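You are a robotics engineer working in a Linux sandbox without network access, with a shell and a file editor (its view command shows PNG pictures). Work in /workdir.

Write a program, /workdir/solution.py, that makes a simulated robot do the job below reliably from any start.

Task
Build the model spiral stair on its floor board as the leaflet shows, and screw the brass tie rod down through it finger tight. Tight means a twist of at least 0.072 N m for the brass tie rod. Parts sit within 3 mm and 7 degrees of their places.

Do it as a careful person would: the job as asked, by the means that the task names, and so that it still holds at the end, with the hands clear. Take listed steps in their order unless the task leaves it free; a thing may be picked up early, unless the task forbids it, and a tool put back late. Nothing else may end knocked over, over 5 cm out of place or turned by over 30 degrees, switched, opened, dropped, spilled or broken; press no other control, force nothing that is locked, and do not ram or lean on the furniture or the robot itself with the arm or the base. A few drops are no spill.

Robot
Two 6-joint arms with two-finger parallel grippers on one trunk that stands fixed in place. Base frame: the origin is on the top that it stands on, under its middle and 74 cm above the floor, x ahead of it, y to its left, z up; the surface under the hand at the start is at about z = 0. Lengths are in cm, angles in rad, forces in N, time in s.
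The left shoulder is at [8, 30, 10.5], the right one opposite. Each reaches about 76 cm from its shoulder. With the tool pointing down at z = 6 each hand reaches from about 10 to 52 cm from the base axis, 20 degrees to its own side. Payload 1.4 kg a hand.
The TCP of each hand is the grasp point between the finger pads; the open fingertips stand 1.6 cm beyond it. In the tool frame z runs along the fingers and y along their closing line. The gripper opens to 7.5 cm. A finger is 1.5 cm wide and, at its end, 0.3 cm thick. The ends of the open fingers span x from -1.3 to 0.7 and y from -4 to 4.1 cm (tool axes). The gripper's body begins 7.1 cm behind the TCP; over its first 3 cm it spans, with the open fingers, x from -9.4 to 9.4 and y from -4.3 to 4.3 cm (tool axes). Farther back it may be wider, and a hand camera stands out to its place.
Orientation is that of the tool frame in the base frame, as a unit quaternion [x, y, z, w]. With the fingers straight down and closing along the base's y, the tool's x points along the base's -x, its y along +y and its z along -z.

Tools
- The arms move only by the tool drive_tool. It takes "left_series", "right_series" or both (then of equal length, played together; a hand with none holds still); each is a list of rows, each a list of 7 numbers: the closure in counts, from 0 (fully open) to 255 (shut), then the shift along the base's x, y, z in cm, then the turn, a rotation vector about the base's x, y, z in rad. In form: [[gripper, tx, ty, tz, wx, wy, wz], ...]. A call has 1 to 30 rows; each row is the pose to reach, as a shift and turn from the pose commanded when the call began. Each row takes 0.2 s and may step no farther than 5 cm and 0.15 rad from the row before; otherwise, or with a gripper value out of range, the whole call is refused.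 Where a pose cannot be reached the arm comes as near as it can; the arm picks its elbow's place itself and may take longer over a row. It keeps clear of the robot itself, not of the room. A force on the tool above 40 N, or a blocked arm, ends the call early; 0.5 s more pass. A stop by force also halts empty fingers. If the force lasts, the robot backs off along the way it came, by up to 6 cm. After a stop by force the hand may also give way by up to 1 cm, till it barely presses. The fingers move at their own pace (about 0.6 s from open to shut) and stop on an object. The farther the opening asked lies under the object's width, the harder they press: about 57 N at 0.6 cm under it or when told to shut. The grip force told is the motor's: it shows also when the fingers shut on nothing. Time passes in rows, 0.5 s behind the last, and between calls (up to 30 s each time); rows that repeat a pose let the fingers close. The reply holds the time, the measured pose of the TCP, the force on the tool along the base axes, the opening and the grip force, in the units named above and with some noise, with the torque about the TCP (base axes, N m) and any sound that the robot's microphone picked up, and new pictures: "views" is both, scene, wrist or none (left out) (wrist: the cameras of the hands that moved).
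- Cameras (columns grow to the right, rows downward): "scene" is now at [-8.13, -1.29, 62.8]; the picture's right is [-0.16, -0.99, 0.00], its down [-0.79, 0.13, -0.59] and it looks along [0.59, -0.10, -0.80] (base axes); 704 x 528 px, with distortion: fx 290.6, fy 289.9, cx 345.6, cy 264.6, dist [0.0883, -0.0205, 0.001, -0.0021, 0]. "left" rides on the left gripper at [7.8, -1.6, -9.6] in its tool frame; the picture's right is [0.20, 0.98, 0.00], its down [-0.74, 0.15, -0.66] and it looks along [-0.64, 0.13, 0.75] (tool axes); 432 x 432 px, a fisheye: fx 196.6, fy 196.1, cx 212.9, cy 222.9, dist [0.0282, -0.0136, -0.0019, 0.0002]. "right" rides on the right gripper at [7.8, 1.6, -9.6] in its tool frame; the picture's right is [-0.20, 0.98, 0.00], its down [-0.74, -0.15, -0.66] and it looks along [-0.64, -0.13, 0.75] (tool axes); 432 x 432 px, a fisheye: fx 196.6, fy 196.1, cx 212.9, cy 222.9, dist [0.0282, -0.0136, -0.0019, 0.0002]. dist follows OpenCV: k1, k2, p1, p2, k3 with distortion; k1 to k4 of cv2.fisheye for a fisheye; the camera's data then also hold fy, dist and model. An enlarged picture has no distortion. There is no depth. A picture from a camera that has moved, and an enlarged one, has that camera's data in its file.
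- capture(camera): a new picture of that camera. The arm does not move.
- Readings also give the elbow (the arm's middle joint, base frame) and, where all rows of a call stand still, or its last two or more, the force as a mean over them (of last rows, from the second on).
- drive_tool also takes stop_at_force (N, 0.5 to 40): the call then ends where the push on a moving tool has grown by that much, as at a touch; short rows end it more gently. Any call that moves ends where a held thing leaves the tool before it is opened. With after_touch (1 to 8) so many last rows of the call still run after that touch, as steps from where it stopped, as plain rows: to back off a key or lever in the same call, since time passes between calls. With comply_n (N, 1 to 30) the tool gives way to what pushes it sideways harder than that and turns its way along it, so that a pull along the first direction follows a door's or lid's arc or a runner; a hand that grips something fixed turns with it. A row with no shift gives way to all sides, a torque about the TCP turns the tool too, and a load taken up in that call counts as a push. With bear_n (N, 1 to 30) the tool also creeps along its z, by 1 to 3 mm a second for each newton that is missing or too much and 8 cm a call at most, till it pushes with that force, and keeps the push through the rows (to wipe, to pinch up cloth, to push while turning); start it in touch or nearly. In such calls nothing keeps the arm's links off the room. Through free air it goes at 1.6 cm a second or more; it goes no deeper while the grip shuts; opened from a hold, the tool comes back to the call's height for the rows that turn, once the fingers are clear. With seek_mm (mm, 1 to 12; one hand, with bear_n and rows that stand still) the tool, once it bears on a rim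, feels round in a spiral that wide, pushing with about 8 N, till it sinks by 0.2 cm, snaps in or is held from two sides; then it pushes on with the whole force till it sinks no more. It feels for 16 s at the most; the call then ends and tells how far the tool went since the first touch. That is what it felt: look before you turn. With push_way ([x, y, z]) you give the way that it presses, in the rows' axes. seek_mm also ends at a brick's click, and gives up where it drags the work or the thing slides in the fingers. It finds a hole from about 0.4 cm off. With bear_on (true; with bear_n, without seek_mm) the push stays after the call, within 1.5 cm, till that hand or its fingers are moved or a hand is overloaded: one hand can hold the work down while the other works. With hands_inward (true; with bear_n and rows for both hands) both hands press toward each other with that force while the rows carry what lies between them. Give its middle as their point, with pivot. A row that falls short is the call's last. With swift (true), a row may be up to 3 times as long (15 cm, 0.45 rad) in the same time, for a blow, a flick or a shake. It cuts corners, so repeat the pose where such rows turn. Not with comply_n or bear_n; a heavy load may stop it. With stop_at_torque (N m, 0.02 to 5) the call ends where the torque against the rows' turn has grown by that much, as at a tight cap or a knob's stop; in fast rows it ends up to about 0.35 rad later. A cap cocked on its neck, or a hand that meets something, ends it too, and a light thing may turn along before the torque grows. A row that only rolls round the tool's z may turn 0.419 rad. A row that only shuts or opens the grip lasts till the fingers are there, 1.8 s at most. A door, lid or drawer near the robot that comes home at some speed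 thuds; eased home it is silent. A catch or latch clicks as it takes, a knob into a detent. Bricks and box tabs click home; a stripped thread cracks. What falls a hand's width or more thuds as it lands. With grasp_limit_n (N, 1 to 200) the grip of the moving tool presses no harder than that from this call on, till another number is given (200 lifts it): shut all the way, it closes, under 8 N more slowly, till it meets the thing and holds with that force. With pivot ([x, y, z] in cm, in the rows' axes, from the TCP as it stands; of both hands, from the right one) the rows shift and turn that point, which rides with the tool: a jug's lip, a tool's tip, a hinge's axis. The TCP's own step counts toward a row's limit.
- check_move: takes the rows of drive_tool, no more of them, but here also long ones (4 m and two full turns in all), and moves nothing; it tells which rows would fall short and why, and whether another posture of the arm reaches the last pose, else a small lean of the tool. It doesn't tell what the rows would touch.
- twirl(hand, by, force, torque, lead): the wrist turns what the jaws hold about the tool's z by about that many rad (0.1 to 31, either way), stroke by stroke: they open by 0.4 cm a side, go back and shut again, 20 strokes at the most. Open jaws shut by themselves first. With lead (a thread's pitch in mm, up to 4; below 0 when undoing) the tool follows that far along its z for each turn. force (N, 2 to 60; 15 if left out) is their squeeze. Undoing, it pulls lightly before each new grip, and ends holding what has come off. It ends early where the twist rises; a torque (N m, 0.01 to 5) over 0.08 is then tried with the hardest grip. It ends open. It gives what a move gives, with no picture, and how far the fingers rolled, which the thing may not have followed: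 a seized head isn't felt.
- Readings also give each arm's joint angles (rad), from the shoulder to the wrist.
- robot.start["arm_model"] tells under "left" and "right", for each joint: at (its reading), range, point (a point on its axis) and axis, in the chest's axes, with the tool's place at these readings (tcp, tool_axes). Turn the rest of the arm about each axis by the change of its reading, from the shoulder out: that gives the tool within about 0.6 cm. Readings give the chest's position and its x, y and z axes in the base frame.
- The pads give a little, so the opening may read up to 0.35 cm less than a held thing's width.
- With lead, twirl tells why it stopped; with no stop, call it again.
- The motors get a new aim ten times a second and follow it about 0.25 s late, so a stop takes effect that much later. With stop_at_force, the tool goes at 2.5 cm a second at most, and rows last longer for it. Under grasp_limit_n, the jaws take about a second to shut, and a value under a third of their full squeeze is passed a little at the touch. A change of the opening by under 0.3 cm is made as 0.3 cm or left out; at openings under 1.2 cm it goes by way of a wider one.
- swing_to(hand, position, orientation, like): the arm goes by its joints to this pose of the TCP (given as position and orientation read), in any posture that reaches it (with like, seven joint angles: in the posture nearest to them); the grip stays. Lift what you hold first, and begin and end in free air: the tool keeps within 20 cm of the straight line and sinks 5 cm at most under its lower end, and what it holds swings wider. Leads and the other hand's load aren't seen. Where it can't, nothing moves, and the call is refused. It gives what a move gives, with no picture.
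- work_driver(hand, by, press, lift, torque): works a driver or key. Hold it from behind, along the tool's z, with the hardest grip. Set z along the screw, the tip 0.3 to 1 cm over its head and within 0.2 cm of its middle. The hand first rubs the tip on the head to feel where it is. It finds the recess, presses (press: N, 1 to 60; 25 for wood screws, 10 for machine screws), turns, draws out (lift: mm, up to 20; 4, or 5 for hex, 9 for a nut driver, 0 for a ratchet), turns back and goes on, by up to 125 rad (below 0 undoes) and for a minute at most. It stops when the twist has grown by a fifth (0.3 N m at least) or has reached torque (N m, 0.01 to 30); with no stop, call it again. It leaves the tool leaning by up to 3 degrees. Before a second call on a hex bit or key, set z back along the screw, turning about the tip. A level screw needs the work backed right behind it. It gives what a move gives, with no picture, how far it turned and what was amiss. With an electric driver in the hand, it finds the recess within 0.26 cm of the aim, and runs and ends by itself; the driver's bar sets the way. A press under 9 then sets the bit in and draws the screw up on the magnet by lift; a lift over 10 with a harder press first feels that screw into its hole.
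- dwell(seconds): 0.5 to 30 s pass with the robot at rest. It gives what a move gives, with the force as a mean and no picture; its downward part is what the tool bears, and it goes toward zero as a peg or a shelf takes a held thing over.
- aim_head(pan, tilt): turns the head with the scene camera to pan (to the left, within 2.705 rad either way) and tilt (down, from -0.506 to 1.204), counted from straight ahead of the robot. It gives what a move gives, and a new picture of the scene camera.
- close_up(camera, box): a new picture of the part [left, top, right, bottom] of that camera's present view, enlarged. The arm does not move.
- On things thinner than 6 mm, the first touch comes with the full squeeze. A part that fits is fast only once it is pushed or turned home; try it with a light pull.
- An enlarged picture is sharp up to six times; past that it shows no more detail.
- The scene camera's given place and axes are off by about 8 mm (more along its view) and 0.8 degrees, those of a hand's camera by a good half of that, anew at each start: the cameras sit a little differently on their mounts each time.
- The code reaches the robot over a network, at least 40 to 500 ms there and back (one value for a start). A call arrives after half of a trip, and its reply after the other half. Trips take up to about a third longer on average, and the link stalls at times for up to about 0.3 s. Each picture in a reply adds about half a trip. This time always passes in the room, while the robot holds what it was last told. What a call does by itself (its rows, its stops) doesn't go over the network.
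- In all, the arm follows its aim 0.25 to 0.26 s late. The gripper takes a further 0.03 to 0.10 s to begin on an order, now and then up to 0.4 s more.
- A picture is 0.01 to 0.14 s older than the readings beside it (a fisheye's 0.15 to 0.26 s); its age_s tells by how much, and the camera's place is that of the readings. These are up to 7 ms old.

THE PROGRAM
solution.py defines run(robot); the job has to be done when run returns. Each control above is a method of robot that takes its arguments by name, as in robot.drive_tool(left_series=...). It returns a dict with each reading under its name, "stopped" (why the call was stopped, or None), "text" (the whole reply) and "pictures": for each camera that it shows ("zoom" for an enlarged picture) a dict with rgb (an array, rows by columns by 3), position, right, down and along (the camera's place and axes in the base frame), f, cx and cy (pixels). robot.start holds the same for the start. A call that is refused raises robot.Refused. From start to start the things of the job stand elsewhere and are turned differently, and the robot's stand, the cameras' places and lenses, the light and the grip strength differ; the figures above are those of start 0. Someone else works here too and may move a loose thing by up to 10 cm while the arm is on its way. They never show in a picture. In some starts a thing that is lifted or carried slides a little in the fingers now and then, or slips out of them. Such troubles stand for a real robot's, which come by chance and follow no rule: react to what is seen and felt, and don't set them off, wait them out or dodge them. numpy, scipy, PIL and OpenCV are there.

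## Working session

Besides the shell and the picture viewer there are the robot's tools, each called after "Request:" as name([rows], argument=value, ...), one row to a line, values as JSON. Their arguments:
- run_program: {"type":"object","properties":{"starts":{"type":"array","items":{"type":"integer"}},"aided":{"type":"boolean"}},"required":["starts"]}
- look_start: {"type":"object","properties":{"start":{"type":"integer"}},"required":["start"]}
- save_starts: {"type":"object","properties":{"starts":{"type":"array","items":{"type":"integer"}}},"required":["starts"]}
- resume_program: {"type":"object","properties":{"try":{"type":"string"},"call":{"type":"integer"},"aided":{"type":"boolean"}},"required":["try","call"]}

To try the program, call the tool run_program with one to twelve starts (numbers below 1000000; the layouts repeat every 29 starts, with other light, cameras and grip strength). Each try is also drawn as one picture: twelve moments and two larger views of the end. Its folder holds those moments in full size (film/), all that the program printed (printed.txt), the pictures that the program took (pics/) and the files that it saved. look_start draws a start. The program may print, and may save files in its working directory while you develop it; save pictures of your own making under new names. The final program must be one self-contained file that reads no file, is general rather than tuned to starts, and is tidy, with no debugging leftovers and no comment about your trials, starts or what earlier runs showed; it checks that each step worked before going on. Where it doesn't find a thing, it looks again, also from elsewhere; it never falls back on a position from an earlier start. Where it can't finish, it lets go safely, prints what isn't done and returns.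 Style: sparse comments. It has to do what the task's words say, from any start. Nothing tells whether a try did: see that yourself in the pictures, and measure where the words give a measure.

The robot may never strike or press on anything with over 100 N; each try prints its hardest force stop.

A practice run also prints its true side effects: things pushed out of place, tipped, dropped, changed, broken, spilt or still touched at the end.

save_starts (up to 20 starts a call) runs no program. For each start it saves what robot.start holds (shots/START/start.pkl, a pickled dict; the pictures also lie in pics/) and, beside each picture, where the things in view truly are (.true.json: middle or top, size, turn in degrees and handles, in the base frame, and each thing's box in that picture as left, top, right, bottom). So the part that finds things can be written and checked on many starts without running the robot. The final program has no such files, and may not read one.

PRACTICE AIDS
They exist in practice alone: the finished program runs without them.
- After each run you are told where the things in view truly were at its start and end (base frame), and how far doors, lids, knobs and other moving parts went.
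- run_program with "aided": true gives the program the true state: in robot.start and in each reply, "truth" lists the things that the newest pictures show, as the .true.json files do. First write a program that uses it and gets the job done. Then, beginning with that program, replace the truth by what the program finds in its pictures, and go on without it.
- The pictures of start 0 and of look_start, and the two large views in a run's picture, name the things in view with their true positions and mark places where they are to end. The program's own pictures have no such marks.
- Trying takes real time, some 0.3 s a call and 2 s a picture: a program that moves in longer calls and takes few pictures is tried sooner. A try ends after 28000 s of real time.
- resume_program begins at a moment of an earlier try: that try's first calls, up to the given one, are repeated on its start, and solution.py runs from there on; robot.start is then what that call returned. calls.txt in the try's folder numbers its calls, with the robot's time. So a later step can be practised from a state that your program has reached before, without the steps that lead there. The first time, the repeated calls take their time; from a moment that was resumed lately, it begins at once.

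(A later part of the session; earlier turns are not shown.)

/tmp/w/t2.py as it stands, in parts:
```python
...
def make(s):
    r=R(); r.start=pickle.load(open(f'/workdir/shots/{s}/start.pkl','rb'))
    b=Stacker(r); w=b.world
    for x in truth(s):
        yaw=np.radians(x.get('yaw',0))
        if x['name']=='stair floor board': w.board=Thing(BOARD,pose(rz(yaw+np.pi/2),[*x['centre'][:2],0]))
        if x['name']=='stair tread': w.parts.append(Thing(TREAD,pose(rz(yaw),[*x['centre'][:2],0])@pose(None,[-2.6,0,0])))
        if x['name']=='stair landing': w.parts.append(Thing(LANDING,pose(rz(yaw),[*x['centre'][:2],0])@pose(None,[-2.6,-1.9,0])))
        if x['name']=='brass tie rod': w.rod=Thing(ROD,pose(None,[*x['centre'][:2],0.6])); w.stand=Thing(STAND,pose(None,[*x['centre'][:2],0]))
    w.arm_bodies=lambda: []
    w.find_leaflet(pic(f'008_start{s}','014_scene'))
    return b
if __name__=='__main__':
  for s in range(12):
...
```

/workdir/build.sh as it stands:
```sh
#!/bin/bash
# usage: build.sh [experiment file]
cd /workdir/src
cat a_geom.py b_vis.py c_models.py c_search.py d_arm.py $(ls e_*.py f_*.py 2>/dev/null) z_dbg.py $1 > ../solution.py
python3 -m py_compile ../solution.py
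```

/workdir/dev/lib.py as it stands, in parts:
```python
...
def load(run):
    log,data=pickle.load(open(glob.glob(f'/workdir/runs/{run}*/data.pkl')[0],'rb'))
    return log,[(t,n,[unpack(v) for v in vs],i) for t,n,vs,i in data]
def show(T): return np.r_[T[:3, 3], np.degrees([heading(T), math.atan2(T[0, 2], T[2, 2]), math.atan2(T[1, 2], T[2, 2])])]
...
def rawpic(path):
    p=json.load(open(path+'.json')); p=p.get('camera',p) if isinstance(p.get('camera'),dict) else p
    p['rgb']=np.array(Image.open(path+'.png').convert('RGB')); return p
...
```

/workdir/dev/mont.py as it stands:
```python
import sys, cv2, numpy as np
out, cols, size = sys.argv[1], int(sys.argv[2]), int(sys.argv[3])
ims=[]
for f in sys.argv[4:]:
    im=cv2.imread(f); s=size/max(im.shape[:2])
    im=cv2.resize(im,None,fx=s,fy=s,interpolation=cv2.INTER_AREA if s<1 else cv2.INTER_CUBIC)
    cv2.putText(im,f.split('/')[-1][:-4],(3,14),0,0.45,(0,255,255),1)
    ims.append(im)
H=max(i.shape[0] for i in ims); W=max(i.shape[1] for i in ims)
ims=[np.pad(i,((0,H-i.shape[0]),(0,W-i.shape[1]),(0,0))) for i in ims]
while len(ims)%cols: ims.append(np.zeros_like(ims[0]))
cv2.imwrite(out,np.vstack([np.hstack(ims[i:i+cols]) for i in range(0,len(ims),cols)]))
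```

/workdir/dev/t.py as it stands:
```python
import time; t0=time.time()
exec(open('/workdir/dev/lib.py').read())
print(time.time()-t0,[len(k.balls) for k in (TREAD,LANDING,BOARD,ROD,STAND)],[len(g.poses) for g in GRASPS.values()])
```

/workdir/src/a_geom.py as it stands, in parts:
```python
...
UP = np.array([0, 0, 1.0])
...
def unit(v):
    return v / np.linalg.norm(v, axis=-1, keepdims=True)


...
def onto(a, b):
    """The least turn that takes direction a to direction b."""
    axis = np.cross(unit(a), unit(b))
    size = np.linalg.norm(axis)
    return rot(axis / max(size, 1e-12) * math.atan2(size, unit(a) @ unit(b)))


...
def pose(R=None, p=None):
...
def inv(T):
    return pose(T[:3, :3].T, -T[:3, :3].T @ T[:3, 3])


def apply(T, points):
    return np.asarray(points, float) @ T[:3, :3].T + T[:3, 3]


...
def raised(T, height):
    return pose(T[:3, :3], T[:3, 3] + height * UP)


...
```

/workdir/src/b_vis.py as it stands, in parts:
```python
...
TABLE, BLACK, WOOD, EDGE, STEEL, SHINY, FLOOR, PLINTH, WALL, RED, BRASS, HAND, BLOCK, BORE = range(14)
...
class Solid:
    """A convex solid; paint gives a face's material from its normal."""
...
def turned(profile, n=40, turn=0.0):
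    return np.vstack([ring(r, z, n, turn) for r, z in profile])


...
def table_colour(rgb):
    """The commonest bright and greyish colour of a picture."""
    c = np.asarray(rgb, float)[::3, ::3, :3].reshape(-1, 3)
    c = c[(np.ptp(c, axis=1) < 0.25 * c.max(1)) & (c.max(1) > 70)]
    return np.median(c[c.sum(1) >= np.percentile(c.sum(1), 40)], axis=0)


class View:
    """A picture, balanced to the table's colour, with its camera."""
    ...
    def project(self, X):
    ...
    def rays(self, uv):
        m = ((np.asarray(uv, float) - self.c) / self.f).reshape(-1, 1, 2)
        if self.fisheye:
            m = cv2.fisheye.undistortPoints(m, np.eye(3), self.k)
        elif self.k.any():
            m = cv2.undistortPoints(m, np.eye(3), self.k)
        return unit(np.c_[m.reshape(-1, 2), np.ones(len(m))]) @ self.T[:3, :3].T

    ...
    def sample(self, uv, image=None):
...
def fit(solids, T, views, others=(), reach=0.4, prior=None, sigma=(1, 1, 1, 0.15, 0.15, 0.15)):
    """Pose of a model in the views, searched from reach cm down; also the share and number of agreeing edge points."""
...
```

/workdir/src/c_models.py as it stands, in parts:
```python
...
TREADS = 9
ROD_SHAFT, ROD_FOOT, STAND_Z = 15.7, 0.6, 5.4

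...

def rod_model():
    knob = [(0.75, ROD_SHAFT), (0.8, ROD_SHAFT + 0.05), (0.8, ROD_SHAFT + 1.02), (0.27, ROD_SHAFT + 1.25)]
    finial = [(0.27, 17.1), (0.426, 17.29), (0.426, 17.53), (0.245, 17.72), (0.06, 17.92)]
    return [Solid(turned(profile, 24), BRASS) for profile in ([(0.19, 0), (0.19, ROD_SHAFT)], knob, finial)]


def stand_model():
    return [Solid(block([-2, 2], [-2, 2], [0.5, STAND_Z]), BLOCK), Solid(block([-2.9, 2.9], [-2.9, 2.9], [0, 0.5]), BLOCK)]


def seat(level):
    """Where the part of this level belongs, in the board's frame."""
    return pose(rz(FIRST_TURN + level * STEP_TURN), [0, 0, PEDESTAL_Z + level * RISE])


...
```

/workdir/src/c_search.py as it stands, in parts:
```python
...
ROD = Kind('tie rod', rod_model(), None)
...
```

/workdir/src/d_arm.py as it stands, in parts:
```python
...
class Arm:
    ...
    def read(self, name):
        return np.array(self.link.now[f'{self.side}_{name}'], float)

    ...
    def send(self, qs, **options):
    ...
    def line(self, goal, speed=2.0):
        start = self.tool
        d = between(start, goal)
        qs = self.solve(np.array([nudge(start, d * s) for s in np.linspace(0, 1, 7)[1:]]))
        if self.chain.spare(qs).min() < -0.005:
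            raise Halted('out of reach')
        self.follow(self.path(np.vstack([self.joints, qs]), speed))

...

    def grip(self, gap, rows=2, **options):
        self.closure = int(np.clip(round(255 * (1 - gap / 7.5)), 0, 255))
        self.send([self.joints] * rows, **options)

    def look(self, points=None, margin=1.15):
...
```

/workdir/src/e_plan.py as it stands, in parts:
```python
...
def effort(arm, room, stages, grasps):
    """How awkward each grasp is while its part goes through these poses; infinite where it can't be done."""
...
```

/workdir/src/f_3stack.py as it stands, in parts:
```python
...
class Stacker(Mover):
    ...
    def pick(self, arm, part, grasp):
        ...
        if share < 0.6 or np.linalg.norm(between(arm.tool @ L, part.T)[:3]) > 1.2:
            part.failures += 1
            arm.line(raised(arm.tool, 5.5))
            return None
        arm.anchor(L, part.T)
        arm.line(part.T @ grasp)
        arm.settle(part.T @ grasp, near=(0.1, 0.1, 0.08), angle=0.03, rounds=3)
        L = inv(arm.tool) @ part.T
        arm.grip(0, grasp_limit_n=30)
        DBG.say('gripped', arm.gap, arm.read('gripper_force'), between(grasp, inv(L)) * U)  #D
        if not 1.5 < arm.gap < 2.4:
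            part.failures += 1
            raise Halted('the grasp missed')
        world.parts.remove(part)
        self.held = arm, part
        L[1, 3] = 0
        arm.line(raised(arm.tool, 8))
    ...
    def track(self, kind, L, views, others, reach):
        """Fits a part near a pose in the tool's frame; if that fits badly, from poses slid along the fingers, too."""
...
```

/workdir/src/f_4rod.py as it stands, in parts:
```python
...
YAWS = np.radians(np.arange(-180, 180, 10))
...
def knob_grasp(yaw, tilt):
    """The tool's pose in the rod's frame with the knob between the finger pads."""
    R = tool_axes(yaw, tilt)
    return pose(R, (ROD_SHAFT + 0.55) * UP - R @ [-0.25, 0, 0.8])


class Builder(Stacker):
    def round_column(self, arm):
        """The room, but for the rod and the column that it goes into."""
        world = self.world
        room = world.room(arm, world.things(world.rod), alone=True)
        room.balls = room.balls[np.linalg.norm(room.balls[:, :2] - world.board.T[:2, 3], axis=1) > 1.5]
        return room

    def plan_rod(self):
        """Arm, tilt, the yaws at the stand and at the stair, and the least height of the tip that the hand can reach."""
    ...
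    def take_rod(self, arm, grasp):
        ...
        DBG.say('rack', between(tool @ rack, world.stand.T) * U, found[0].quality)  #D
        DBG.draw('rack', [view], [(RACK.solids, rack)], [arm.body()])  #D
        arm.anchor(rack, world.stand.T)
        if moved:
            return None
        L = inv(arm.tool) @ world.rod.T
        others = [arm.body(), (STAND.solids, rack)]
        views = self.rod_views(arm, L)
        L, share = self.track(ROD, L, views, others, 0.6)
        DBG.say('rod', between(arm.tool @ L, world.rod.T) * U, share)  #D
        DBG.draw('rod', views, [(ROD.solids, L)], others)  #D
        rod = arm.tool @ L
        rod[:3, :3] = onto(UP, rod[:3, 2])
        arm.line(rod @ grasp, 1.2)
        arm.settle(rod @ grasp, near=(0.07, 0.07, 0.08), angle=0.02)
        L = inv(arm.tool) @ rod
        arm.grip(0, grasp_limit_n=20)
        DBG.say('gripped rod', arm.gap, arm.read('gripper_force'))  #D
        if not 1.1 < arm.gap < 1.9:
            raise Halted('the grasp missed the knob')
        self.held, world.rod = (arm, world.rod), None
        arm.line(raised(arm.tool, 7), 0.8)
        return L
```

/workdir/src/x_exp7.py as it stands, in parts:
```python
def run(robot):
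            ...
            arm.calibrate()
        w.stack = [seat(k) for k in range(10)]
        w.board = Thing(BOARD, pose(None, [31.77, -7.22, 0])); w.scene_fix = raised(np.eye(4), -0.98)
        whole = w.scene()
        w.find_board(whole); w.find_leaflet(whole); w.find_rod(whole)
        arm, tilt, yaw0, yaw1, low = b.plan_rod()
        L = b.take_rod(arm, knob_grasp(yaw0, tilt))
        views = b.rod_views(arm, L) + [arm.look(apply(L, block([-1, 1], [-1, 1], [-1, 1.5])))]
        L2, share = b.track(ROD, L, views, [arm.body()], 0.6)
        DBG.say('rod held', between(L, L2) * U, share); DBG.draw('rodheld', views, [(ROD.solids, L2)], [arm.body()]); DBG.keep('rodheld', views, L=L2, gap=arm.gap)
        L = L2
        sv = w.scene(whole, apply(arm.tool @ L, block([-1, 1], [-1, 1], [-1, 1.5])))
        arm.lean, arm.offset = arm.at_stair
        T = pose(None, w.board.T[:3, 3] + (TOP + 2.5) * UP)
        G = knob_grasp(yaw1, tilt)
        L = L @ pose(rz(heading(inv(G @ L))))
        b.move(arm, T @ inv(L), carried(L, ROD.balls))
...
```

View /workdir/runs/010_start0/d0017_rod.jpg

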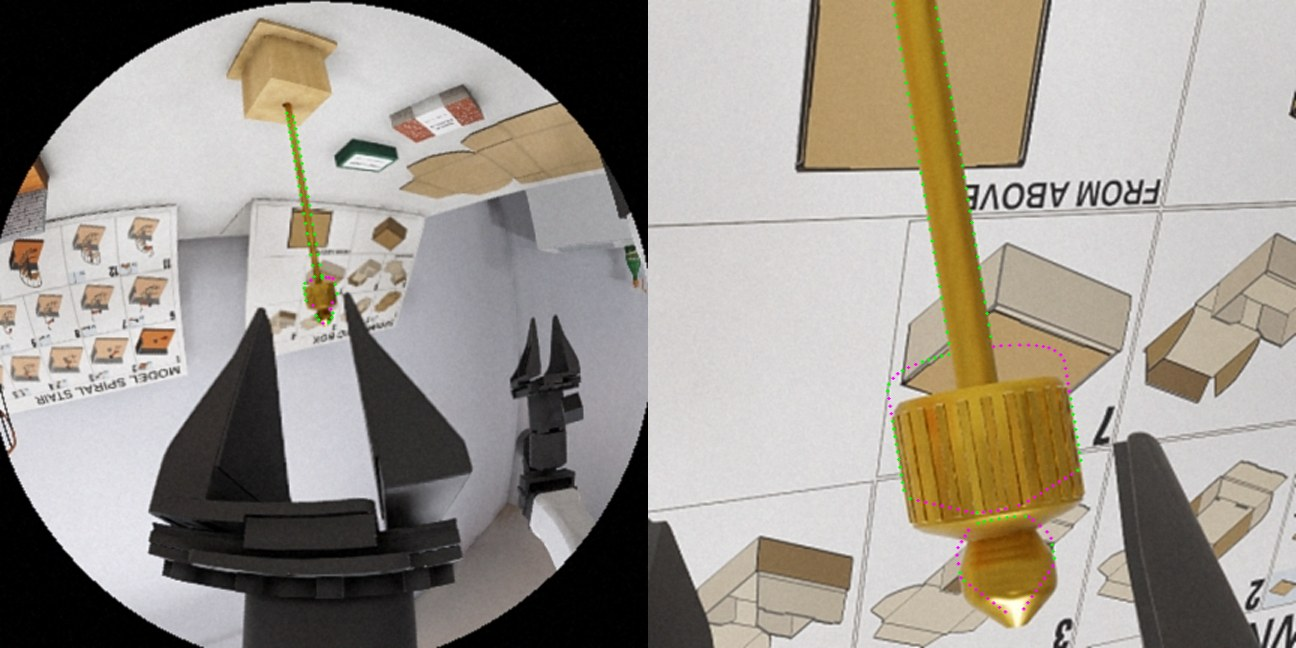

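```bash
cd /workdir; python3 dev/mont.py /tmp/w/m.png 2 700 runs/010_start0/pics/610_zoom.png runs/010_start0/pics/604_zoom.png; cat runs/010_start0/pics/610_zoom.json; cat runs/010_start0/printed.txt | head -40
```

```text
{"position": [12.38, 9.38, 18.14], "right": [-0.5489, 0.8281, 0.1145], "down": [-0.036, -0.1603, 0.9864], "along": [0.8351, 0.5373, 0.1178], "f": 1108.6, "cx": 221.3, "cy": 448.5, "age_s": 0.239}ERR Halted('the grasp missed the knob')
real 22.418604373931885 stack 10
```

```bash
cd /workdir; cat > /tmp/w/r1.py <<'E'
exec(open('/workdir/dev/lib.py').read())
d='/workdir/runs/010_start0/pics/'
white=table_colour(rawpic('/workdir/shots/0/pics/000_right')['rgb'])
z=View(rawpic(d+'610_zoom'),white); w=View(rawpic(d+'609_right'),white)
# initial guess from rays
eye=z.eye
r=z.rays(np.array([[ (985-648)/1.5, 450/1.5]]))[0]
T=pose(None,eye+r*14.5-16.3*UP)
r2=w.rays(np.array([[289/1.5,105/1.5]]))[0]
p1=eye+r*15.5; t=(eye[2]-5.4)/-r2[2]; p2=eye+r2*t
print(p1,p2)
ax=unit(p1-p2); T=pose(onto(UP,ax),p1-16.25*ax)
for reach in (0.6,0.3,0.2):
    T,s,a=fit(ROD.solids,T,[w,z],(),reach,sigma=(2,2,2,.3,.3,.3)); print(show(T),s,a)
u=unit(np.cross(T[:3,2],eye-T[:3,3]))
S=200
xx,zz=np.meshgrid(np.arange(-1.5,1.5,1/S),np.arange(18.4,14.9,-1/S))
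im=z.sample(z.project(T[:3,3]+xx[...,None]*u+zz[...,None]*T[:3,2]))
im=np.clip(im[:,:,::-1]*1.1,0,255).astype(np.uint8).copy()
for h in np.arange(15,18.5,0.25):
    y=int((18.4-h)*S); cv2.line(im,(0,y),(40,y),(255,0,0),1); cv2.putText(im,f'{h:.2f}',(42,y+4),0,0.4,(255,0,0),1)
for x in np.arange(-1,1.1,0.25):
    X=int((x+1.5)*S); cv2.line(im,(X,0),(X,20),(255,0,0),1)
for s_ in ROD.solids:
    p=s_.points; 
    for rr,hh in {(round(np.hypot(a,b),3),round(c,3)) for a,b,c in p}:
        for sg in (-1,1): cv2.circle(im,(int((1.5+sg*rr)*S),int((18.4-hh)*S)),3,(0,0,255),-1)
cv2.imwrite('m.png',im); print('eye in rod',apply(inv(T),eye))
E
python3 /tmp/w/r1.py
```

```text
[25.26 18.   17.93] [26.33 18.08  5.4 ]
[25.78 17.37  1.73 -0.42 -2.73  1.76] 0.7885117493472585 302
[25.61 17.25  1.72 -1.29 -2.22  2.1 ] 0.7616580310880829 294
[25.59 17.24  1.72  0.39 -2.18  2.12] 0.781578947368421 297
eye in rod [-12.64  -8.38  16.61]
```

View /tmp/w/m.png

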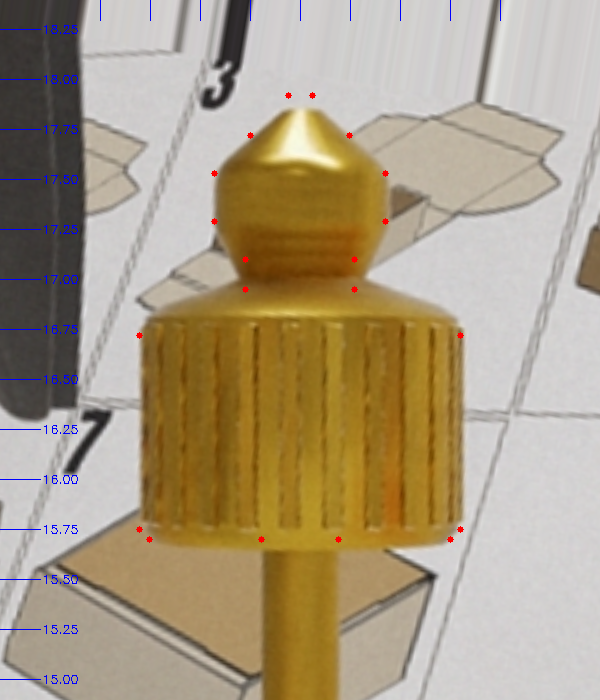

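```bash
cd /workdir; python3 - <<'E'
import re
p='src/c_models.py'; s=open(p).read()
a=s.index('def rod_model'); b=s.index('def stand_model')
s=s[:a]+'''def rod_model():
    shaft = [(0.19, -ROD_SHAFT), (0.19, 0)]
    knob = [(0.74, 0), (0.8, 0.07), (0.8, 1.1), (0.33, 1.3)]
    finial = [(0.32, 1.3), (0.43, 1.58), (0.43, 1.84), (0.07, 2.17)]
    return [Solid(turned(profile, 24) + ROD_SHAFT * UP, BRASS) for profile in (shaft, knob, finial)]


'''+s[b:]
s=s.replace('ROD_SHAFT, ROD_FOOT, STAND_Z = 15.7,','ROD_SHAFT, ROD_FOOT, STAND_Z = 15.8,')
open(p,'w').write(s)
p='src/d_arm.py'; s=open(p).read()
s=s.replace('''    def grip(self, gap, rows=2, **options):
        self.closure = int(np.clip(round(255 * (1 - gap / 7.5)), 0, 255))
        self.send([self.joints] * rows, **options)
''','''    def grip(self, gap, force=30):
        """Moves the fingers and waits till they are there, or hold something."""
        self.closure = int(np.clip(round(255 * (1 - gap / 7.5)), 0, 255))
        q = self.joints
        for _ in range(4):
            self.send([q] * 2, grasp_limit_n=force)
            if abs(self.gap - gap) < 0.25 or gap < self.gap and self.read('gripper_force') > 0.6 * force:
                break
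''')
open(p,'w').write(s)
p='src/f_3stack.py'; s=open(p).read()
s=s.replace('arm.grip(0, grasp_limit_n=30)','arm.grip(0)')
open(p,'w').write(s)
p='src/f_4rod.py'; s=open(p).read()
s=s.replace('arm.grip(0, grasp_limit_n=20)','arm.grip(0, 20)')
s=s.replace('''        L, share = self.track(ROD, L, views, others, 0.6)
''','''        L, share = fit_rod(L, views, others, 0.6)
''')
s=s.replace('''class Builder(Stacker):''','''def fit_rod(L, views, others, reach):
    """Fits the rod from several places along its own axis, where its long edges give no hold."""
    fits = []
    for slide in np.linspace(-reach, reach, 1 + 2 * int(reach / 0.25)) if reach >= 0.25 else [0]:
        T = fit(ROD.solids, L @ pose(None, slide * UP), views, others, reach)[0]
        fits.append(fit(ROD.solids, T, views, others, 0.15))
    return max(fits, key=lambda f: f[2])[:2]


class Builder(Stacker):''')
open(p,'w').write(s)
p='src/x_exp7.py'; s=open(p).read()
s=s.replace('b.track(ROD, L, views','fit_rod(L, views')
open(p,'w').write(s)
E
./build.sh x_exp7.py; grep -n "gripped" runs/009_start0/log.txt 2>/dev/null | head -12 || true; grep -n "gripped" runs/009_start0/printed.txt | head -12; python3 -c "
import json
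for x in json.load(open('/workdir/shots/0/pics/000_scene.true.json'))['things']: print({k:v for k,v in x.items() if k!='box'})"
```

```text
59:[32 56s] gripped 1.94 27.5 [ 0.75 -0.42 -0.76  0.17 -0.1  -0.19]
115:[79 142s] gripped 1.9 27.1 [-0.26  0.29 -0.34 -0.04 -0.31 -0.22]
185:[130 230s] gripped 1.88 26.0 [-0.68  0.5   3.87  0.76  0.76 -0.04]
221:[161 282s] gripped 1.92 26.1 [ 0.05  0.13 -0.33  0.12  0.5   0.17]
277:[204 357s] gripped 1.9 26.5 [-0.13 -0.21  0.2  -0.15 -0.4   0.55]
378:[280 482s] gripped 1.92 26.9 [-0.99  2.56  0.67  0.77  0.11 -0.48]
445:[330 568s] gripped 1.9 27.3 [ 0.76  0.4   1.72 -0.14 -0.69  0.44]
523:[388 659s] gripped 1.9 25.9 [ 0.26  0.3  -0.56  0.07  0.07  0.4 ]
595:[443 743s] gripped 1.92 25.1 [-0.39 -0.08 -0.74  0.46 -0.6   0.01]
647:[483 821s] gripped 1.9 25.7 [-0.47  1.23  0.75  0.46 -0.08  0.12]
669:[508 882s] gripped 1.9 26.0 [-0.96  0.92  0.11 -0.18  0.61 -0.13]
{'name': 'stair floor board', 'centre': [32.5, -8.0, 3.2], 'size': [18.0, 18.0, 6.3], 'yaw': -90.0, 'tilt': 0, 'foot_top_z': [0.0, 6.3]}
{'name': 'stair tread', 'centre': [44.3, 15.2, 3.3], 'size': [7.2, 3.2, 6.7], 'yaw': -130.0, 'tilt': 0, 'foot_top_z': [0.0, 6.7]}
{'name': 'stair tread', 'centre': [15.7, -24.9, 3.3], 'size': [7.2, 3.2, 6.7], 'yaw': -155.0, 'tilt': 0, 'foot_top_z': [0.0, 6.7]}
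{'name': 'stair tread', 'centre': [34.1, 8.7, 3.3], 'size': [7.2, 3.2, 6.7], 'yaw': 165.0, 'tilt': 0, 'foot_top_z': [0.0, 6.7]}
{'name': 'stair tread', 'centre': [23.8, 8.8, 3.3], 'size': [7.2, 3.2, 6.7], 'yaw': 57.0, 'tilt': 0, 'foot_top_z': [0.0, 6.7]}
{'name': 'stair tread', 'centre': [17.0, 18.1, 3.3], 'size': [7.2, 3.2, 6.7], 'yaw': -55.0, 'tilt': 0, 'foot_top_z': [0.0, 6.7]}
{'name': 'stair tread', 'centre': [42.8, -29.6, 3.3], 'size': [7.2, 3.2, 6.7], 'yaw': 51.0, 'tilt': 0, 'foot_top_z': [0.0, 6.7]}
{'name': 'stair tread', 'centre': [17.2, -9.2, 3.3], 'size': [7.2, 3.2, 6.7], 'yaw': -127.0, 'tilt': 0, 'foot_top_z': [0.0, 6.7]}
{'name': 'stair tread', 'centre': [26.7, -26.8, 3.3], 'size': [7.2, 3.2, 6.7], 'yaw': 8.0, 'tilt': 0, 'foot_top_z': [0.0, 6.7]}
{'name': 'stair tread', 'centre': [33.4, 23.6, 3.3], 'size': [7.2, 3.2, 6.7], 'yaw': -114.0, 'tilt': 0, 'foot_top_z': [0.0, 6.7]}
{'name': 'stair landing', 'centre': [47.1, -1.9, 3.4], 'size': [7.2, 6.9, 6.8], 'yaw': -101.0, 'tilt': 0, 'foot_top_z': [0.0, 6.8]}
{'name': 'brass tie rod', 'centre': [25.4, 19.1, 9.6], 'size': [1.6, 1.6, 18.0], 'yaw': 90.0, 'tilt': 1, 'foot_top_z': [0.6, 18.6]}
{'name': 'fire log pack', 'centre': [35.0, 35.0, 0.9], 'size': [6.2, 4.2, 1.7], 'yaw': -82.0, 'tilt': 0, 'foot_top_z': [0.0, 1.7]}
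{'name': 'brick panel pack', 'centre': [24.5, 35.0, 0.8], 'size': [8.1, 4.8, 1.6], 'yaw': -10.0, 'tilt': 0, 'foot_top_z': [0.0, 1.6]}
{'name': 'brown card box right lid wing', 'centre': [32.5, 45.9, 0.2], 'handles': [[33.8, 44.3, 0.2]], 'moves': 'turns', 'axis': [-1.0, 0.0, 0.0], 'pivot': [32.3, 47.8, 0.2], 'now': 0.0, 'shut_open': [90.0, 0.0]}
{'name': 'brown card box right back ear', 'centre': [23.8, 44.8, 0.2], 'handles': [[26.0, 45.2, 0.2]], 'moves': 'turns', 'axis': [0.0, -1.0, 0.0], 'pivot': [20.9, 44.7, 0.2], 'now': 0.0, 'shut_open': [90.0, 0.0]}
```

Request:
resume_program(try="009_start0", call=540, aided=true)

```text
start 0: the program ran to its end; ended at 983 s after 33 calls; force stops 0; side effects: stair rod is still touched; picture: runs/011_start0/film.png
truly, at the start (base frame, cm): stair floor board middle [32.5, -8.0, 3.2], turned -90.0 degrees; stair tread middle [44.3, 15.2, 3.3], turned -130.0 degrees; stair tread middle [15.7, -24.9, 3.3], turned -155.0 degrees; stair tread middle [34.1, 8.7, 3.3], turned 165.0 degrees; stair tread middle [23.8, 8.8, 3.3], turned 57.0 degrees; stair tread middle [17.0, 18.1, 3.3], turned -55.0 degrees; stair tread middle [42.8, -29.6, 3.3], turned 51.0 degrees; stair tread middle [17.2, -9.2, 3.3], turned -127.0 degrees; stair tread middle [26.7, -26.8, 3.3], turned 8.0 degrees; stair tread middle [33.4, 23.6, 3.3], turned -114.0 degrees; stair landing middle [47.1, -1.9, 3.4], turned -101.0 degrees; brass tie rod middle [25.4, 19.1, 9.6], turned 90.0 degrees; fire log pack middle [35.0, 35.0, 0.9], turned -82.0 degrees; brick panel pack middle [24.5, 35.0, 0.8], turned -10.0 degrees; brown card box right lid wing middle [32.5, 45.9, 0.2], turned to 0.0 degrees (shut 90.0, open 0.0); brown card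 box right back ear middle [23.8, 44.8, 0.2], turned to 0.0 degrees (shut 90.0, open 0.0)
truly, at the end (base frame, cm): stair floor board middle [32.5, -8.0, 3.2], turned -90.0 degrees; stair tread middle [30.3, -6.7, 6.5], turned 150.0 degrees; stair tread middle [32.5, -10.5, 12.4], turned -90.0 degrees; stair tread middle [30.3, -9.2, 9.5], turned -150.0 degrees; stair tread middle [35.2, -7.9, 16.9], turned 0.0 degrees; stair tread middle [31.2, -10.2, 10.9], turned -120.0 degrees; stair tread middle [34.8, -6.6, 18.4], turned 30.0 degrees; stair tread middle [29.9, -8.0, 8.0], turned -180.0 degrees; stair tread middle [34.8, -9.2, 15.4], turned -30.0 degrees; stair tread middle [33.8, -10.2, 13.9], turned -60.0 degrees; stair landing middle [32.3, -4.7, 20.0], turned 60.0 degrees; brass tie rod middle [32.2, -8.4, 28.9], turned 109.0 degrees; brown card box back wall middle [23.8, 55.0, 0.2], turned to -0.0 degrees (shut 90.0, open 0.0); brown card box middle [14.8, 55.0, 0.2], turned -90.0 degrees; brown card box right back ear middle [23.8, 44.8, 0.2], turned to 0.0 degrees (shut 90.0, open 0.0); brown card box lid middle [32.3, 55.0, 0.2], turned to -0.0 degrees (shut 90.0, open 0.0)
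truly, parts that move: brown card box right lid wing turns from 90 (shut) to 0 (open) degrees: 0 at the start, 0 to 0 on the way, 0 at the end; brown card box right back ear turns from 90 (shut) to 0 (open) degrees: 0 at the start, 0 to 0 on the way, 0 at the end; brown card box back wall turns from 90 (shut) to 0 (open) degrees: -0 at the start, -0 to -0 on the way, -0 at the end; brown card box lid turns from 90 (shut) to 0 (open) degrees: -0 at the start, -0 to -0 on the way, -0 at the end
real 46.24941658973694 stack 10
```

```bash
cd /workdir; ls runs/011_start0 runs/011_start0/pics; grep -v -E "settle|pulse|detect" runs/011_start0/log.txt; tail -12 runs/011_start0/calls.txt
```

```text
runs/011_start0:
L.pkl
calls.txt
d0010_find.jpg
d0011_find.jpg
d0013_stair.jpg
d0015_rack.jpg
d0017_rod.jpg
d0027_rodheld.jpg
d0032_over.jpg
data.pkl
film
film.png
log.txt
pics
printed.txt
solution.py
state_over.pkl

runs/011_start0/pics:
595_left.json
595_left.png
597_left.json
597_left.png
598_zoom.json
598_zoom.png
599_right.json
599_right.png
601_right.json
601_right.png
602_zoom.json
602_zoom.png
603_scene.json
603_scene.png
604_zoom.json
604_zoom.png
605_zoom.json
605_zoom.png
607_right.json
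607_right.png
609_right.json
609_right.png
610_right.json
610_right.png
611_zoom.json
611_zoom.png
619_right.json
619_right.png
620_zoom.json
620_zoom.png
621_zoom.json
621_zoom.png
622_zoom.json
622_zoom.png
624_right.json
624_right.png
625_zoom.json
625_zoom.png
626_zoom.json
626_zoom.png
627_zoom.json
627_zoom.png
[1 0s] mount left [ 0.49 -0.02 -0.14  0.14  0.09  0.01] 0.92
[4 936s] mount left [ 0.04  0.01 -0.03  0.19  0.17  0.03] 0.739
[5 936s] mount right [ 0.91 -0.36 -1.57 -0.12  0.16 -0.15] 0.979
[8 939s] mount right [ 0.    0.    0.06 -0.19  0.24  0.03] 0.872
[10 939s] floor board [31.86 -7.24 -0.15 -0.3  -0.06 -0.9 ] 1.701
[10 939s] leaflet 0.919 [53.36 -3.5   0.   -4.    0.    0.  ]
[11 939s] rod in its stand [ 25.33  19.97   0.2  179.47  -0.53  -0.4 ] 1.484
[11 939s] rod plan 20.556 right [1.0, np.float64(0.6981317007977318), np.float64(1.0471975511965976), 3.5]
[11 939s] route right 1 [[27.0, -22.0, 15.0]]
[13 948s] seek stair [-12.19  13.6    8.79   2.65   0.55  -1.63] 0.918
[13 948s] route right 2 [[21.0, -8.0, 26.0], [21.0, 17.0, 20.0]]
[15 954s] rack [-5.92 -9.25 -5.88 -2.95  4.07  0.  ] 1.547
[17 954s] rod [ 7.7   4.87 -8.59  2.09 -2.96  0.87] 0.975
[23 967s] gripped rod 1.5 16.8
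[27 971s] rod held [-3.77 -1.07  2.46 -0.77 -0.96 -0.94] 0.97
[28 971s] route right 2 [[30.0, -5.0, 46.0], [31.0, -8.0, 37.0]]
[29 980s] STATE over
[32 980s] over [-0.42 -0.73 20.07  0.4  -0.13  0.66] 0.961 0.917 [ 0.04 -8.4  -0.41 -0.54 -0.59  0.01]
562 965.8 s drive_tool
563 967.2 s drive_tool
564 970.9 s drive_tool
565 971.5 s capture
566 972.1 s close_up
567 972.8 s close_up
568 974.0 s close_up
569 979.5 s drive_tool
570 979.9 s capture
571 980.6 s close_up
572 981.2 s close_up
573 982.4 s close_up
```

View /workdir/runs/011_start0/d0027_rodheld.jpg

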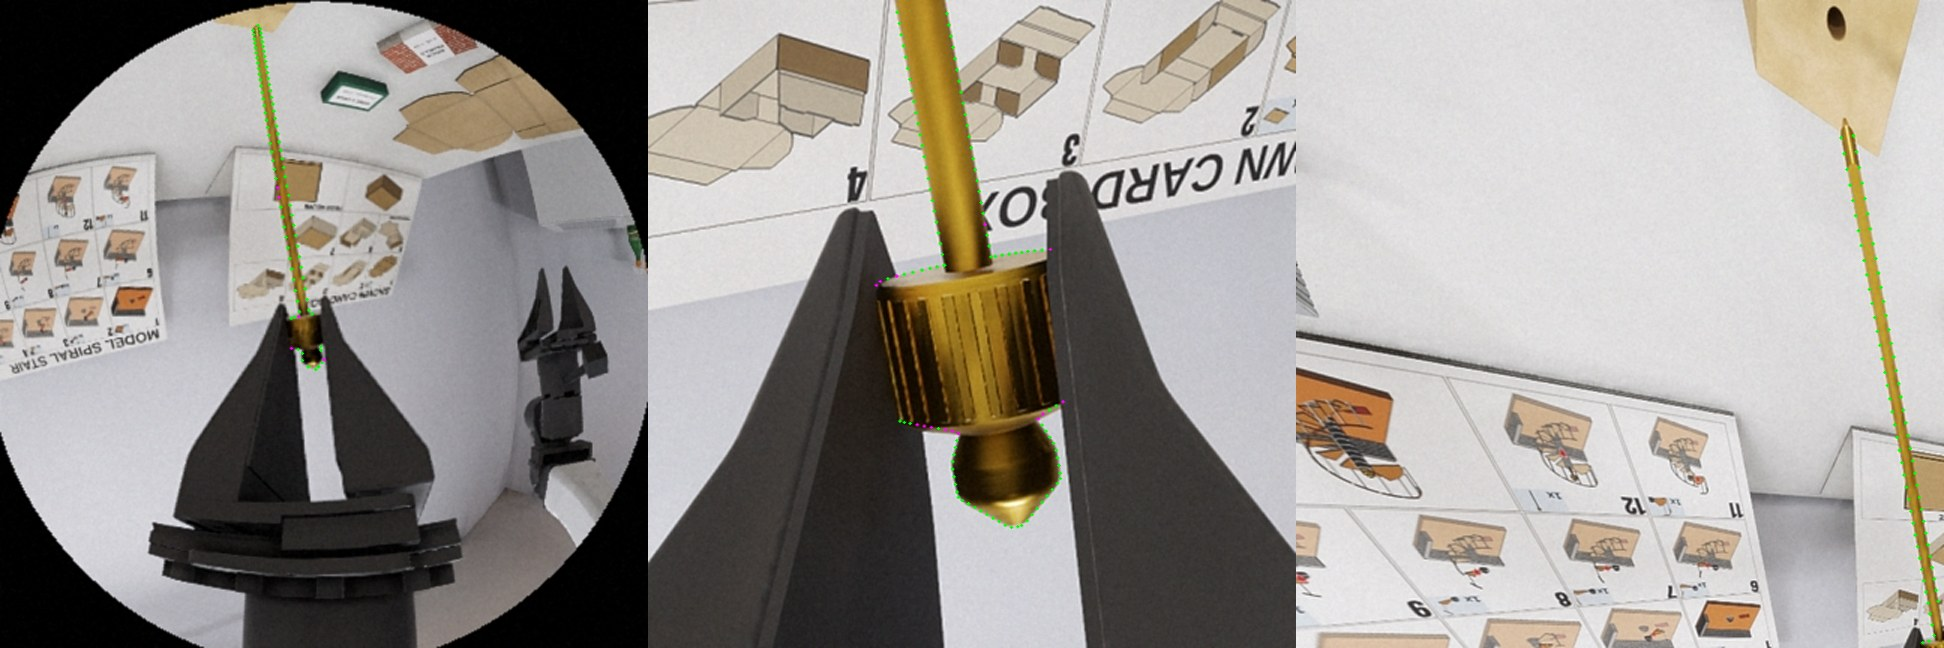

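View /workdir/runs/011_start0/d0032_over.jpg

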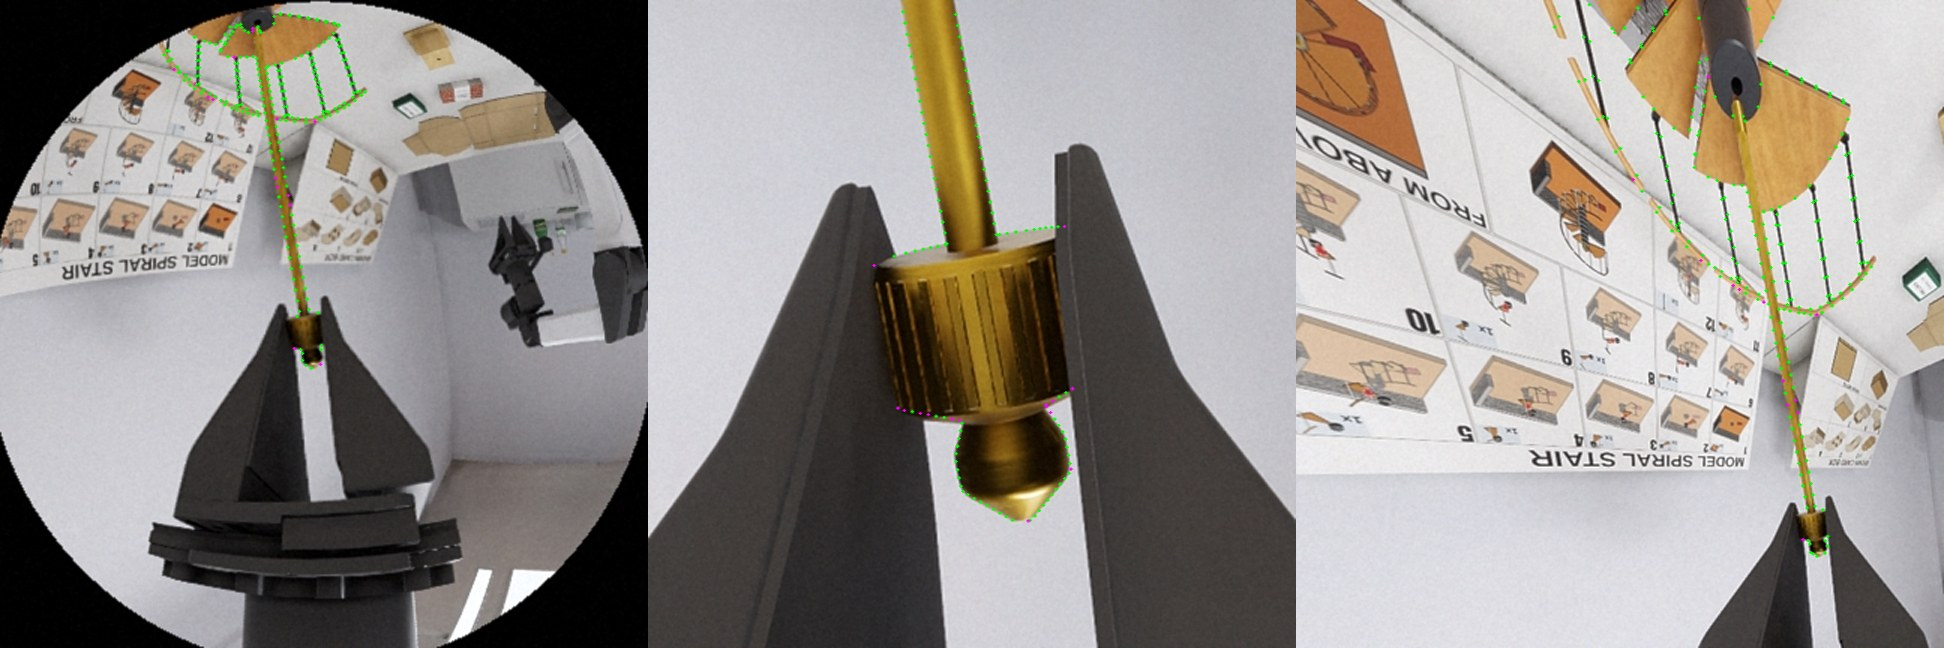

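View /workdir/runs/011_start0/pics/627_zoom.png

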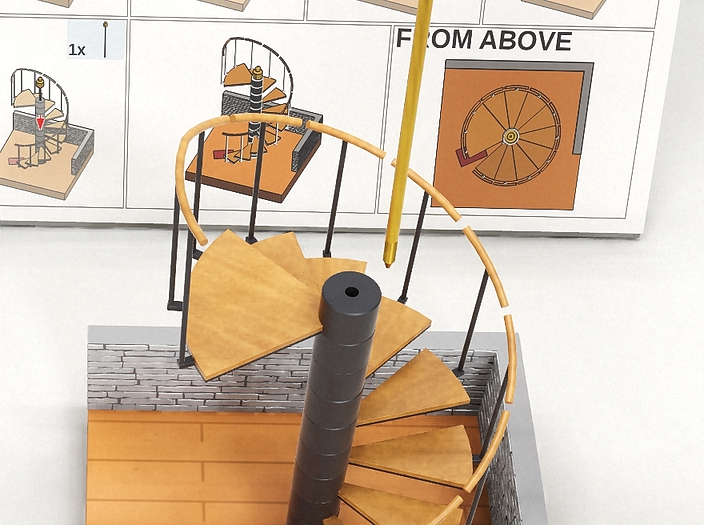

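```bash
cd /workdir; cat > /tmp/w/r2.py <<'E'
exec(open('/workdir/dev/lib.py').read())
log,data=load('011')
for i,(n,a,r) in enumerate(log):
    if n=='close_up': print(i+1,a)
for t,n,vs,info in data:
    print(t,n,[(v.f.round(0),v.c.round(0)) for v in vs])
    if 'L' in info: print(apply(info['L'],[0,0,16.35]), info['L'][:3,2], info['gap'])
t,n,vs,info=data[1]
cam=vs[0]
for box in [a['box'] for n,a,r in log if n=='close_up' and a['camera']=='right'][-2:]:
    l,t_,r,b=box
    c=np.array([[l,t_],[r,t_],[l,b],[r,b],[(l+r)/2,t_],[(l+r)/2,b]])
    d=cam.rays(c)@cam.T[:3,:3]; print(box,(d[:,:2]/d[:,2:]).round(2).tolist())
for v in vs[1:]: print((np.array([[0,0],[432,432]])-v.c)/v.f)
print(log[-6][2]['text'])
E
python3 /tmp/w/r2.py
```

```text
4 {'camera': 'left', 'box': [168, 182, 264, 278]}
8 {'camera': 'right', 'box': [149, 187, 256, 295]}
10 {'camera': 'scene', 'box': [308, 187, 458, 300]}
11 {'camera': 'scene', 'box': [154, 203, 325, 331]}
17 {'camera': 'right', 'box': [176, 149, 248, 221]}
26 {'camera': 'right', 'box': [161, 176, 247, 261]}
27 {'camera': 'right', 'box': [135, 0, 207, 72]}
28 {'camera': 'scene', 'box': [195, 221, 312, 309]}
31 {'camera': 'right', 'box': [163, 180, 244, 261]}
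32 {'camera': 'right', 'box': [127, 0, 214, 87]}
33 {'camera': 'scene', 'box': [325, 162, 442, 250]}
rodheld 27 [(array([197., 196.]), array([213., 223.])), (array([953., 953.]), array([262., 239.])), (array([205., 205.]), array([440., 440.]))]
[-0.36  0.01  0.8 ] [-0.84  0.   -0.54] 1.48
over 32 [(array([197., 196.]), array([213., 223.])), (array([1012., 1012.]), array([267., 229.])), (array([164., 164.]), array([352., 352.]))]
[-0.32 -0.01  0.79] [-0.84  0.01 -0.55] 1.48
scene 33 [(array([1748., 1748.]), array([126., 612.]))]
[163, 180, 244, 261] [[-0.26, -0.23], [0.16, -0.22], [-0.26, 0.2], [0.16, 0.2], [-0.05, -0.22], [-0.05, 0.2]]
[127, 0, 214, 87] [[-0.95, -2.47], [0.01, -2.09], [-0.56, -0.89], [0.01, -0.82], [-0.41, -2.17], [-0.26, -0.83]]
[[-0.26 -0.23]
 [ 0.16  0.2 ]]
[[-2.14 -2.14]
 [ 0.49  0.49]]
5.97 times; it has an f, cx and cy of its own
```

```bash
cd /workdir; cat > /tmp/w/t3.py <<'E'
exec(open('/tmp/w/t2.py').read().split("if __name__")[0].replace('Stacker(r)','Builder(r)'))
for s in range(12):
    b=make(s); w=b.world; w.stack=[seat(k) for k in range(10)]; w.parts=[]
    print('start',s,'board',show(w.board.T)[[0,1,3]],'rod',w.rod.T[:2,3])
    b.plan_rod()
    axis=pose(None,w.board.T[:3,3])
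    for arm in b.arms:
        out=[]
        for tilt in (0.1,0.2,0.3,0.4,0.5,0.6,0.7):
            G=np.array([knob_grasp(y,tilt) for y in YAWS])
            e=effort(arm,b.round_column(arm),[raised(axis,h) for h in (2.4,3.4)],G)
            ok=np.isfinite(e)
            out.append(f"{tilt}:"+(f"{np.degrees(YAWS[ok]).min():.0f}..{np.degrees(YAWS[ok]).max():.0f}({ok.sum()})" if ok.any() else '-'))
        print('    ',arm.side,' '.join(out))
E
python3 /tmp/w/t3.py 2>&1 | grep -v leaflet | sed 's/np.float64//g' | cut -c1-170
```

```text
start 0 board [32.5 -8.   0. ] rod [25.4 19.1]
[0 0s] rod plan 20.19 right [1.0, (0.6981317007977318), (0.8726646259971648), 3.5]
     left 0.1:- 0.2:- 0.3:- 0.4:- 0.5:-90..-20(7) 0.6:-90..-90(1) 0.7:0..0(1)
     right 0.1:- 0.2:- 0.3:0..80(9) 0.4:-10..90(11) 0.5:-20..100(12) 0.6:0..100(11) 0.7:0..100(11)
start 1 board [34.3  4.5 -6. ] rod [25.4 39.1]
[0 0s] rod plan 18.19 left [1.1, (0.6981317007977318), (0.0), 3.5]
     left 0.1:- 0.2:- 0.3:-70..-20(6) 0.4:-90..0(10) 0.5:-100..10(9) 0.6:-100..20(6) 0.7:-10..20(4)
     right 0.1:- 0.2:- 0.3:- 0.4:30..70(5) 0.5:10..90(9) 0.6:0..100(11) 0.7:0..110(12)
start 2 board [32.5 -8.   0. ] rod [25.4 19.1]
[0 0s] rod plan 20.192 right [1.0, (0.6981317007977318), (0.8726646259971648), 3.5]
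     left 0.1:- 0.2:- 0.3:- 0.4:- 0.5:-90..-20(7) 0.6:-90..-90(1) 0.7:0..0(1)
     right 0.1:- 0.2:- 0.3:0..80(9) 0.4:-10..90(11) 0.5:-20..100(12) 0.6:0..100(11) 0.7:0..100(11)
start 3 board [35.  -8.5  1. ] rod [25.4 19.1]
[0 0s] rod plan 20.296 right [1.0, (0.6981317007977318), (0.8726646259971648), 3.5]
     left 0.1:- 0.2:- 0.3:- 0.4:- 0.5:-70..-30(4) 0.6:-90..-80(2) 0.7:0..0(1)
     right 0.1:- 0.2:- 0.3:0..70(8) 0.4:-10..90(11) 0.5:-20..90(11) 0.6:0..100(11) 0.7:0..100(11)
start 4 board [32.5 12.   0. ] rod [25.4 39.1]
[0 0s] rod plan 17.842 left [1.1, (0.6981317007977318), (0.0), 3.5]
     left 0.1:- 0.2:- 0.3:-80..10(10) 0.4:-90..20(12) 0.5:-90..20(10) 0.6:-90..30(5) 0.7:0..30(4)
     right 0.1:- 0.2:- 0.3:- 0.4:- 0.5:- 0.6:30..90(7) 0.7:10..100(10)
start 5 board [27.6 -9.7  5. ] rod [25.4 19.1]
[0 0s] rod plan 20.287 right [1.0, (0.6981317007977318), (0.8726646259971648), 3.5]
     left 0.1:- 0.2:- 0.3:- 0.4:-70..-50(3) 0.5:-100..-20(7) 0.6:-90..-80(2) 0.7:-
     right 0.1:- 0.2:30..50(3) 0.3:0..90(10) 0.4:-10..100(12) 0.5:-20..100(12) 0.6:0..100(11) 0.7:0..100(11)
start 6 board [32.3 15.   3. ] rod [25.4 39.1]
[0 0s] rod plan 18.354 left [1.1, (0.6981317007977318), (0.0), 3.5]
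     left 0.1:- 0.2:-30..-30(1) 0.3:-70..20(10) 0.4:-80..20(11) 0.5:-90..30(10) 0.6:-90..30(6) 0.7:0..30(4)
     right 0.1:- 0.2:- 0.3:- 0.4:- 0.5:- 0.6:50..70(3) 0.7:30..90(7)
start 7 board [ 30.6 -11.7   0. ] rod [20.4 19.1]
[0 0s] rod plan 19.516 right [1.0, (1.0471975511965976), (0.6981317007977318), 3.5]
     left 0.1:- 0.2:- 0.3:- 0.4:- 0.5:-80..-40(4) 0.6:-90..-90(1) 0.7:-
     right 0.1:- 0.2:- 0.3:-10..80(10) 0.4:-20..90(12) 0.5:-20..100(12) 0.6:0..100(11) 0.7:0..100(11)
start 8 board [30.8 -8.4  3. ] rod [25.4 19.1]
[0 0s] rod plan 20.201 right [1.0, (0.6981317007977318), (0.8726646259971648), 3.5]
     left 0.1:- 0.2:- 0.3:- 0.4:-60..-60(1) 0.5:-90..-20(5) 0.6:-90..-80(2) 0.7:0..0(1)
     right 0.1:- 0.2:- 0.3:0..80(9) 0.4:-10..90(11) 0.5:-20..100(12) 0.6:0..100(11) 0.7:0..100(11)
start 9 board [31.1 -9.3  2. ] rod [25.4 19.1]
[0 0s] rod plan 20.187 right [1.0, (0.6981317007977318), (0.8726646259971648), 3.5]
     left 0.1:- 0.2:- 0.3:- 0.4:- 0.5:-90..-30(5) 0.6:-90..-80(2) 0.7:-
     right 0.1:- 0.2:- 0.3:0..80(9) 0.4:-10..90(11) 0.5:-20..100(12) 0.6:0..100(11) 0.7:0..100(11)
start 10 board [ 21.4  12.1 -86. ] rod [25.4 39.1]
[0 0s] rod plan 16.398 left [1.0, (0.6981317007977318), (-0.8726646259971648), 3.5]
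     left 0.1:- 0.2:-60..-40(3) 0.3:-90..-10(9) 0.4:-100..0(11) 0.5:-90..0(10) 0.6:-90..10(11) 0.7:-90..10(11)
     right 0.1:- 0.2:- 0.3:- 0.4:50..80(4) 0.5:30..110(9) 0.6:20..90(8) 0.7:10..90(9)
start 11 board [32.5 -8.   0. ] rod [25.4 19.1]
[0 0s] rod plan 20.196 right [1.0, (0.6981317007977318), (0.8726646259971648), 3.5]
     left 0.1:- 0.2:- 0.3:- 0.4:- 0.5:-90..-20(7) 0.6:-90..-90(1) 0.7:0..0(1)
     right 0.1:- 0.2:- 0.3:0..80(9) 0.4:-10..90(11) 0.5:-20..100(12) 0.6:0..100(11) 0.7:0..100(11)
```

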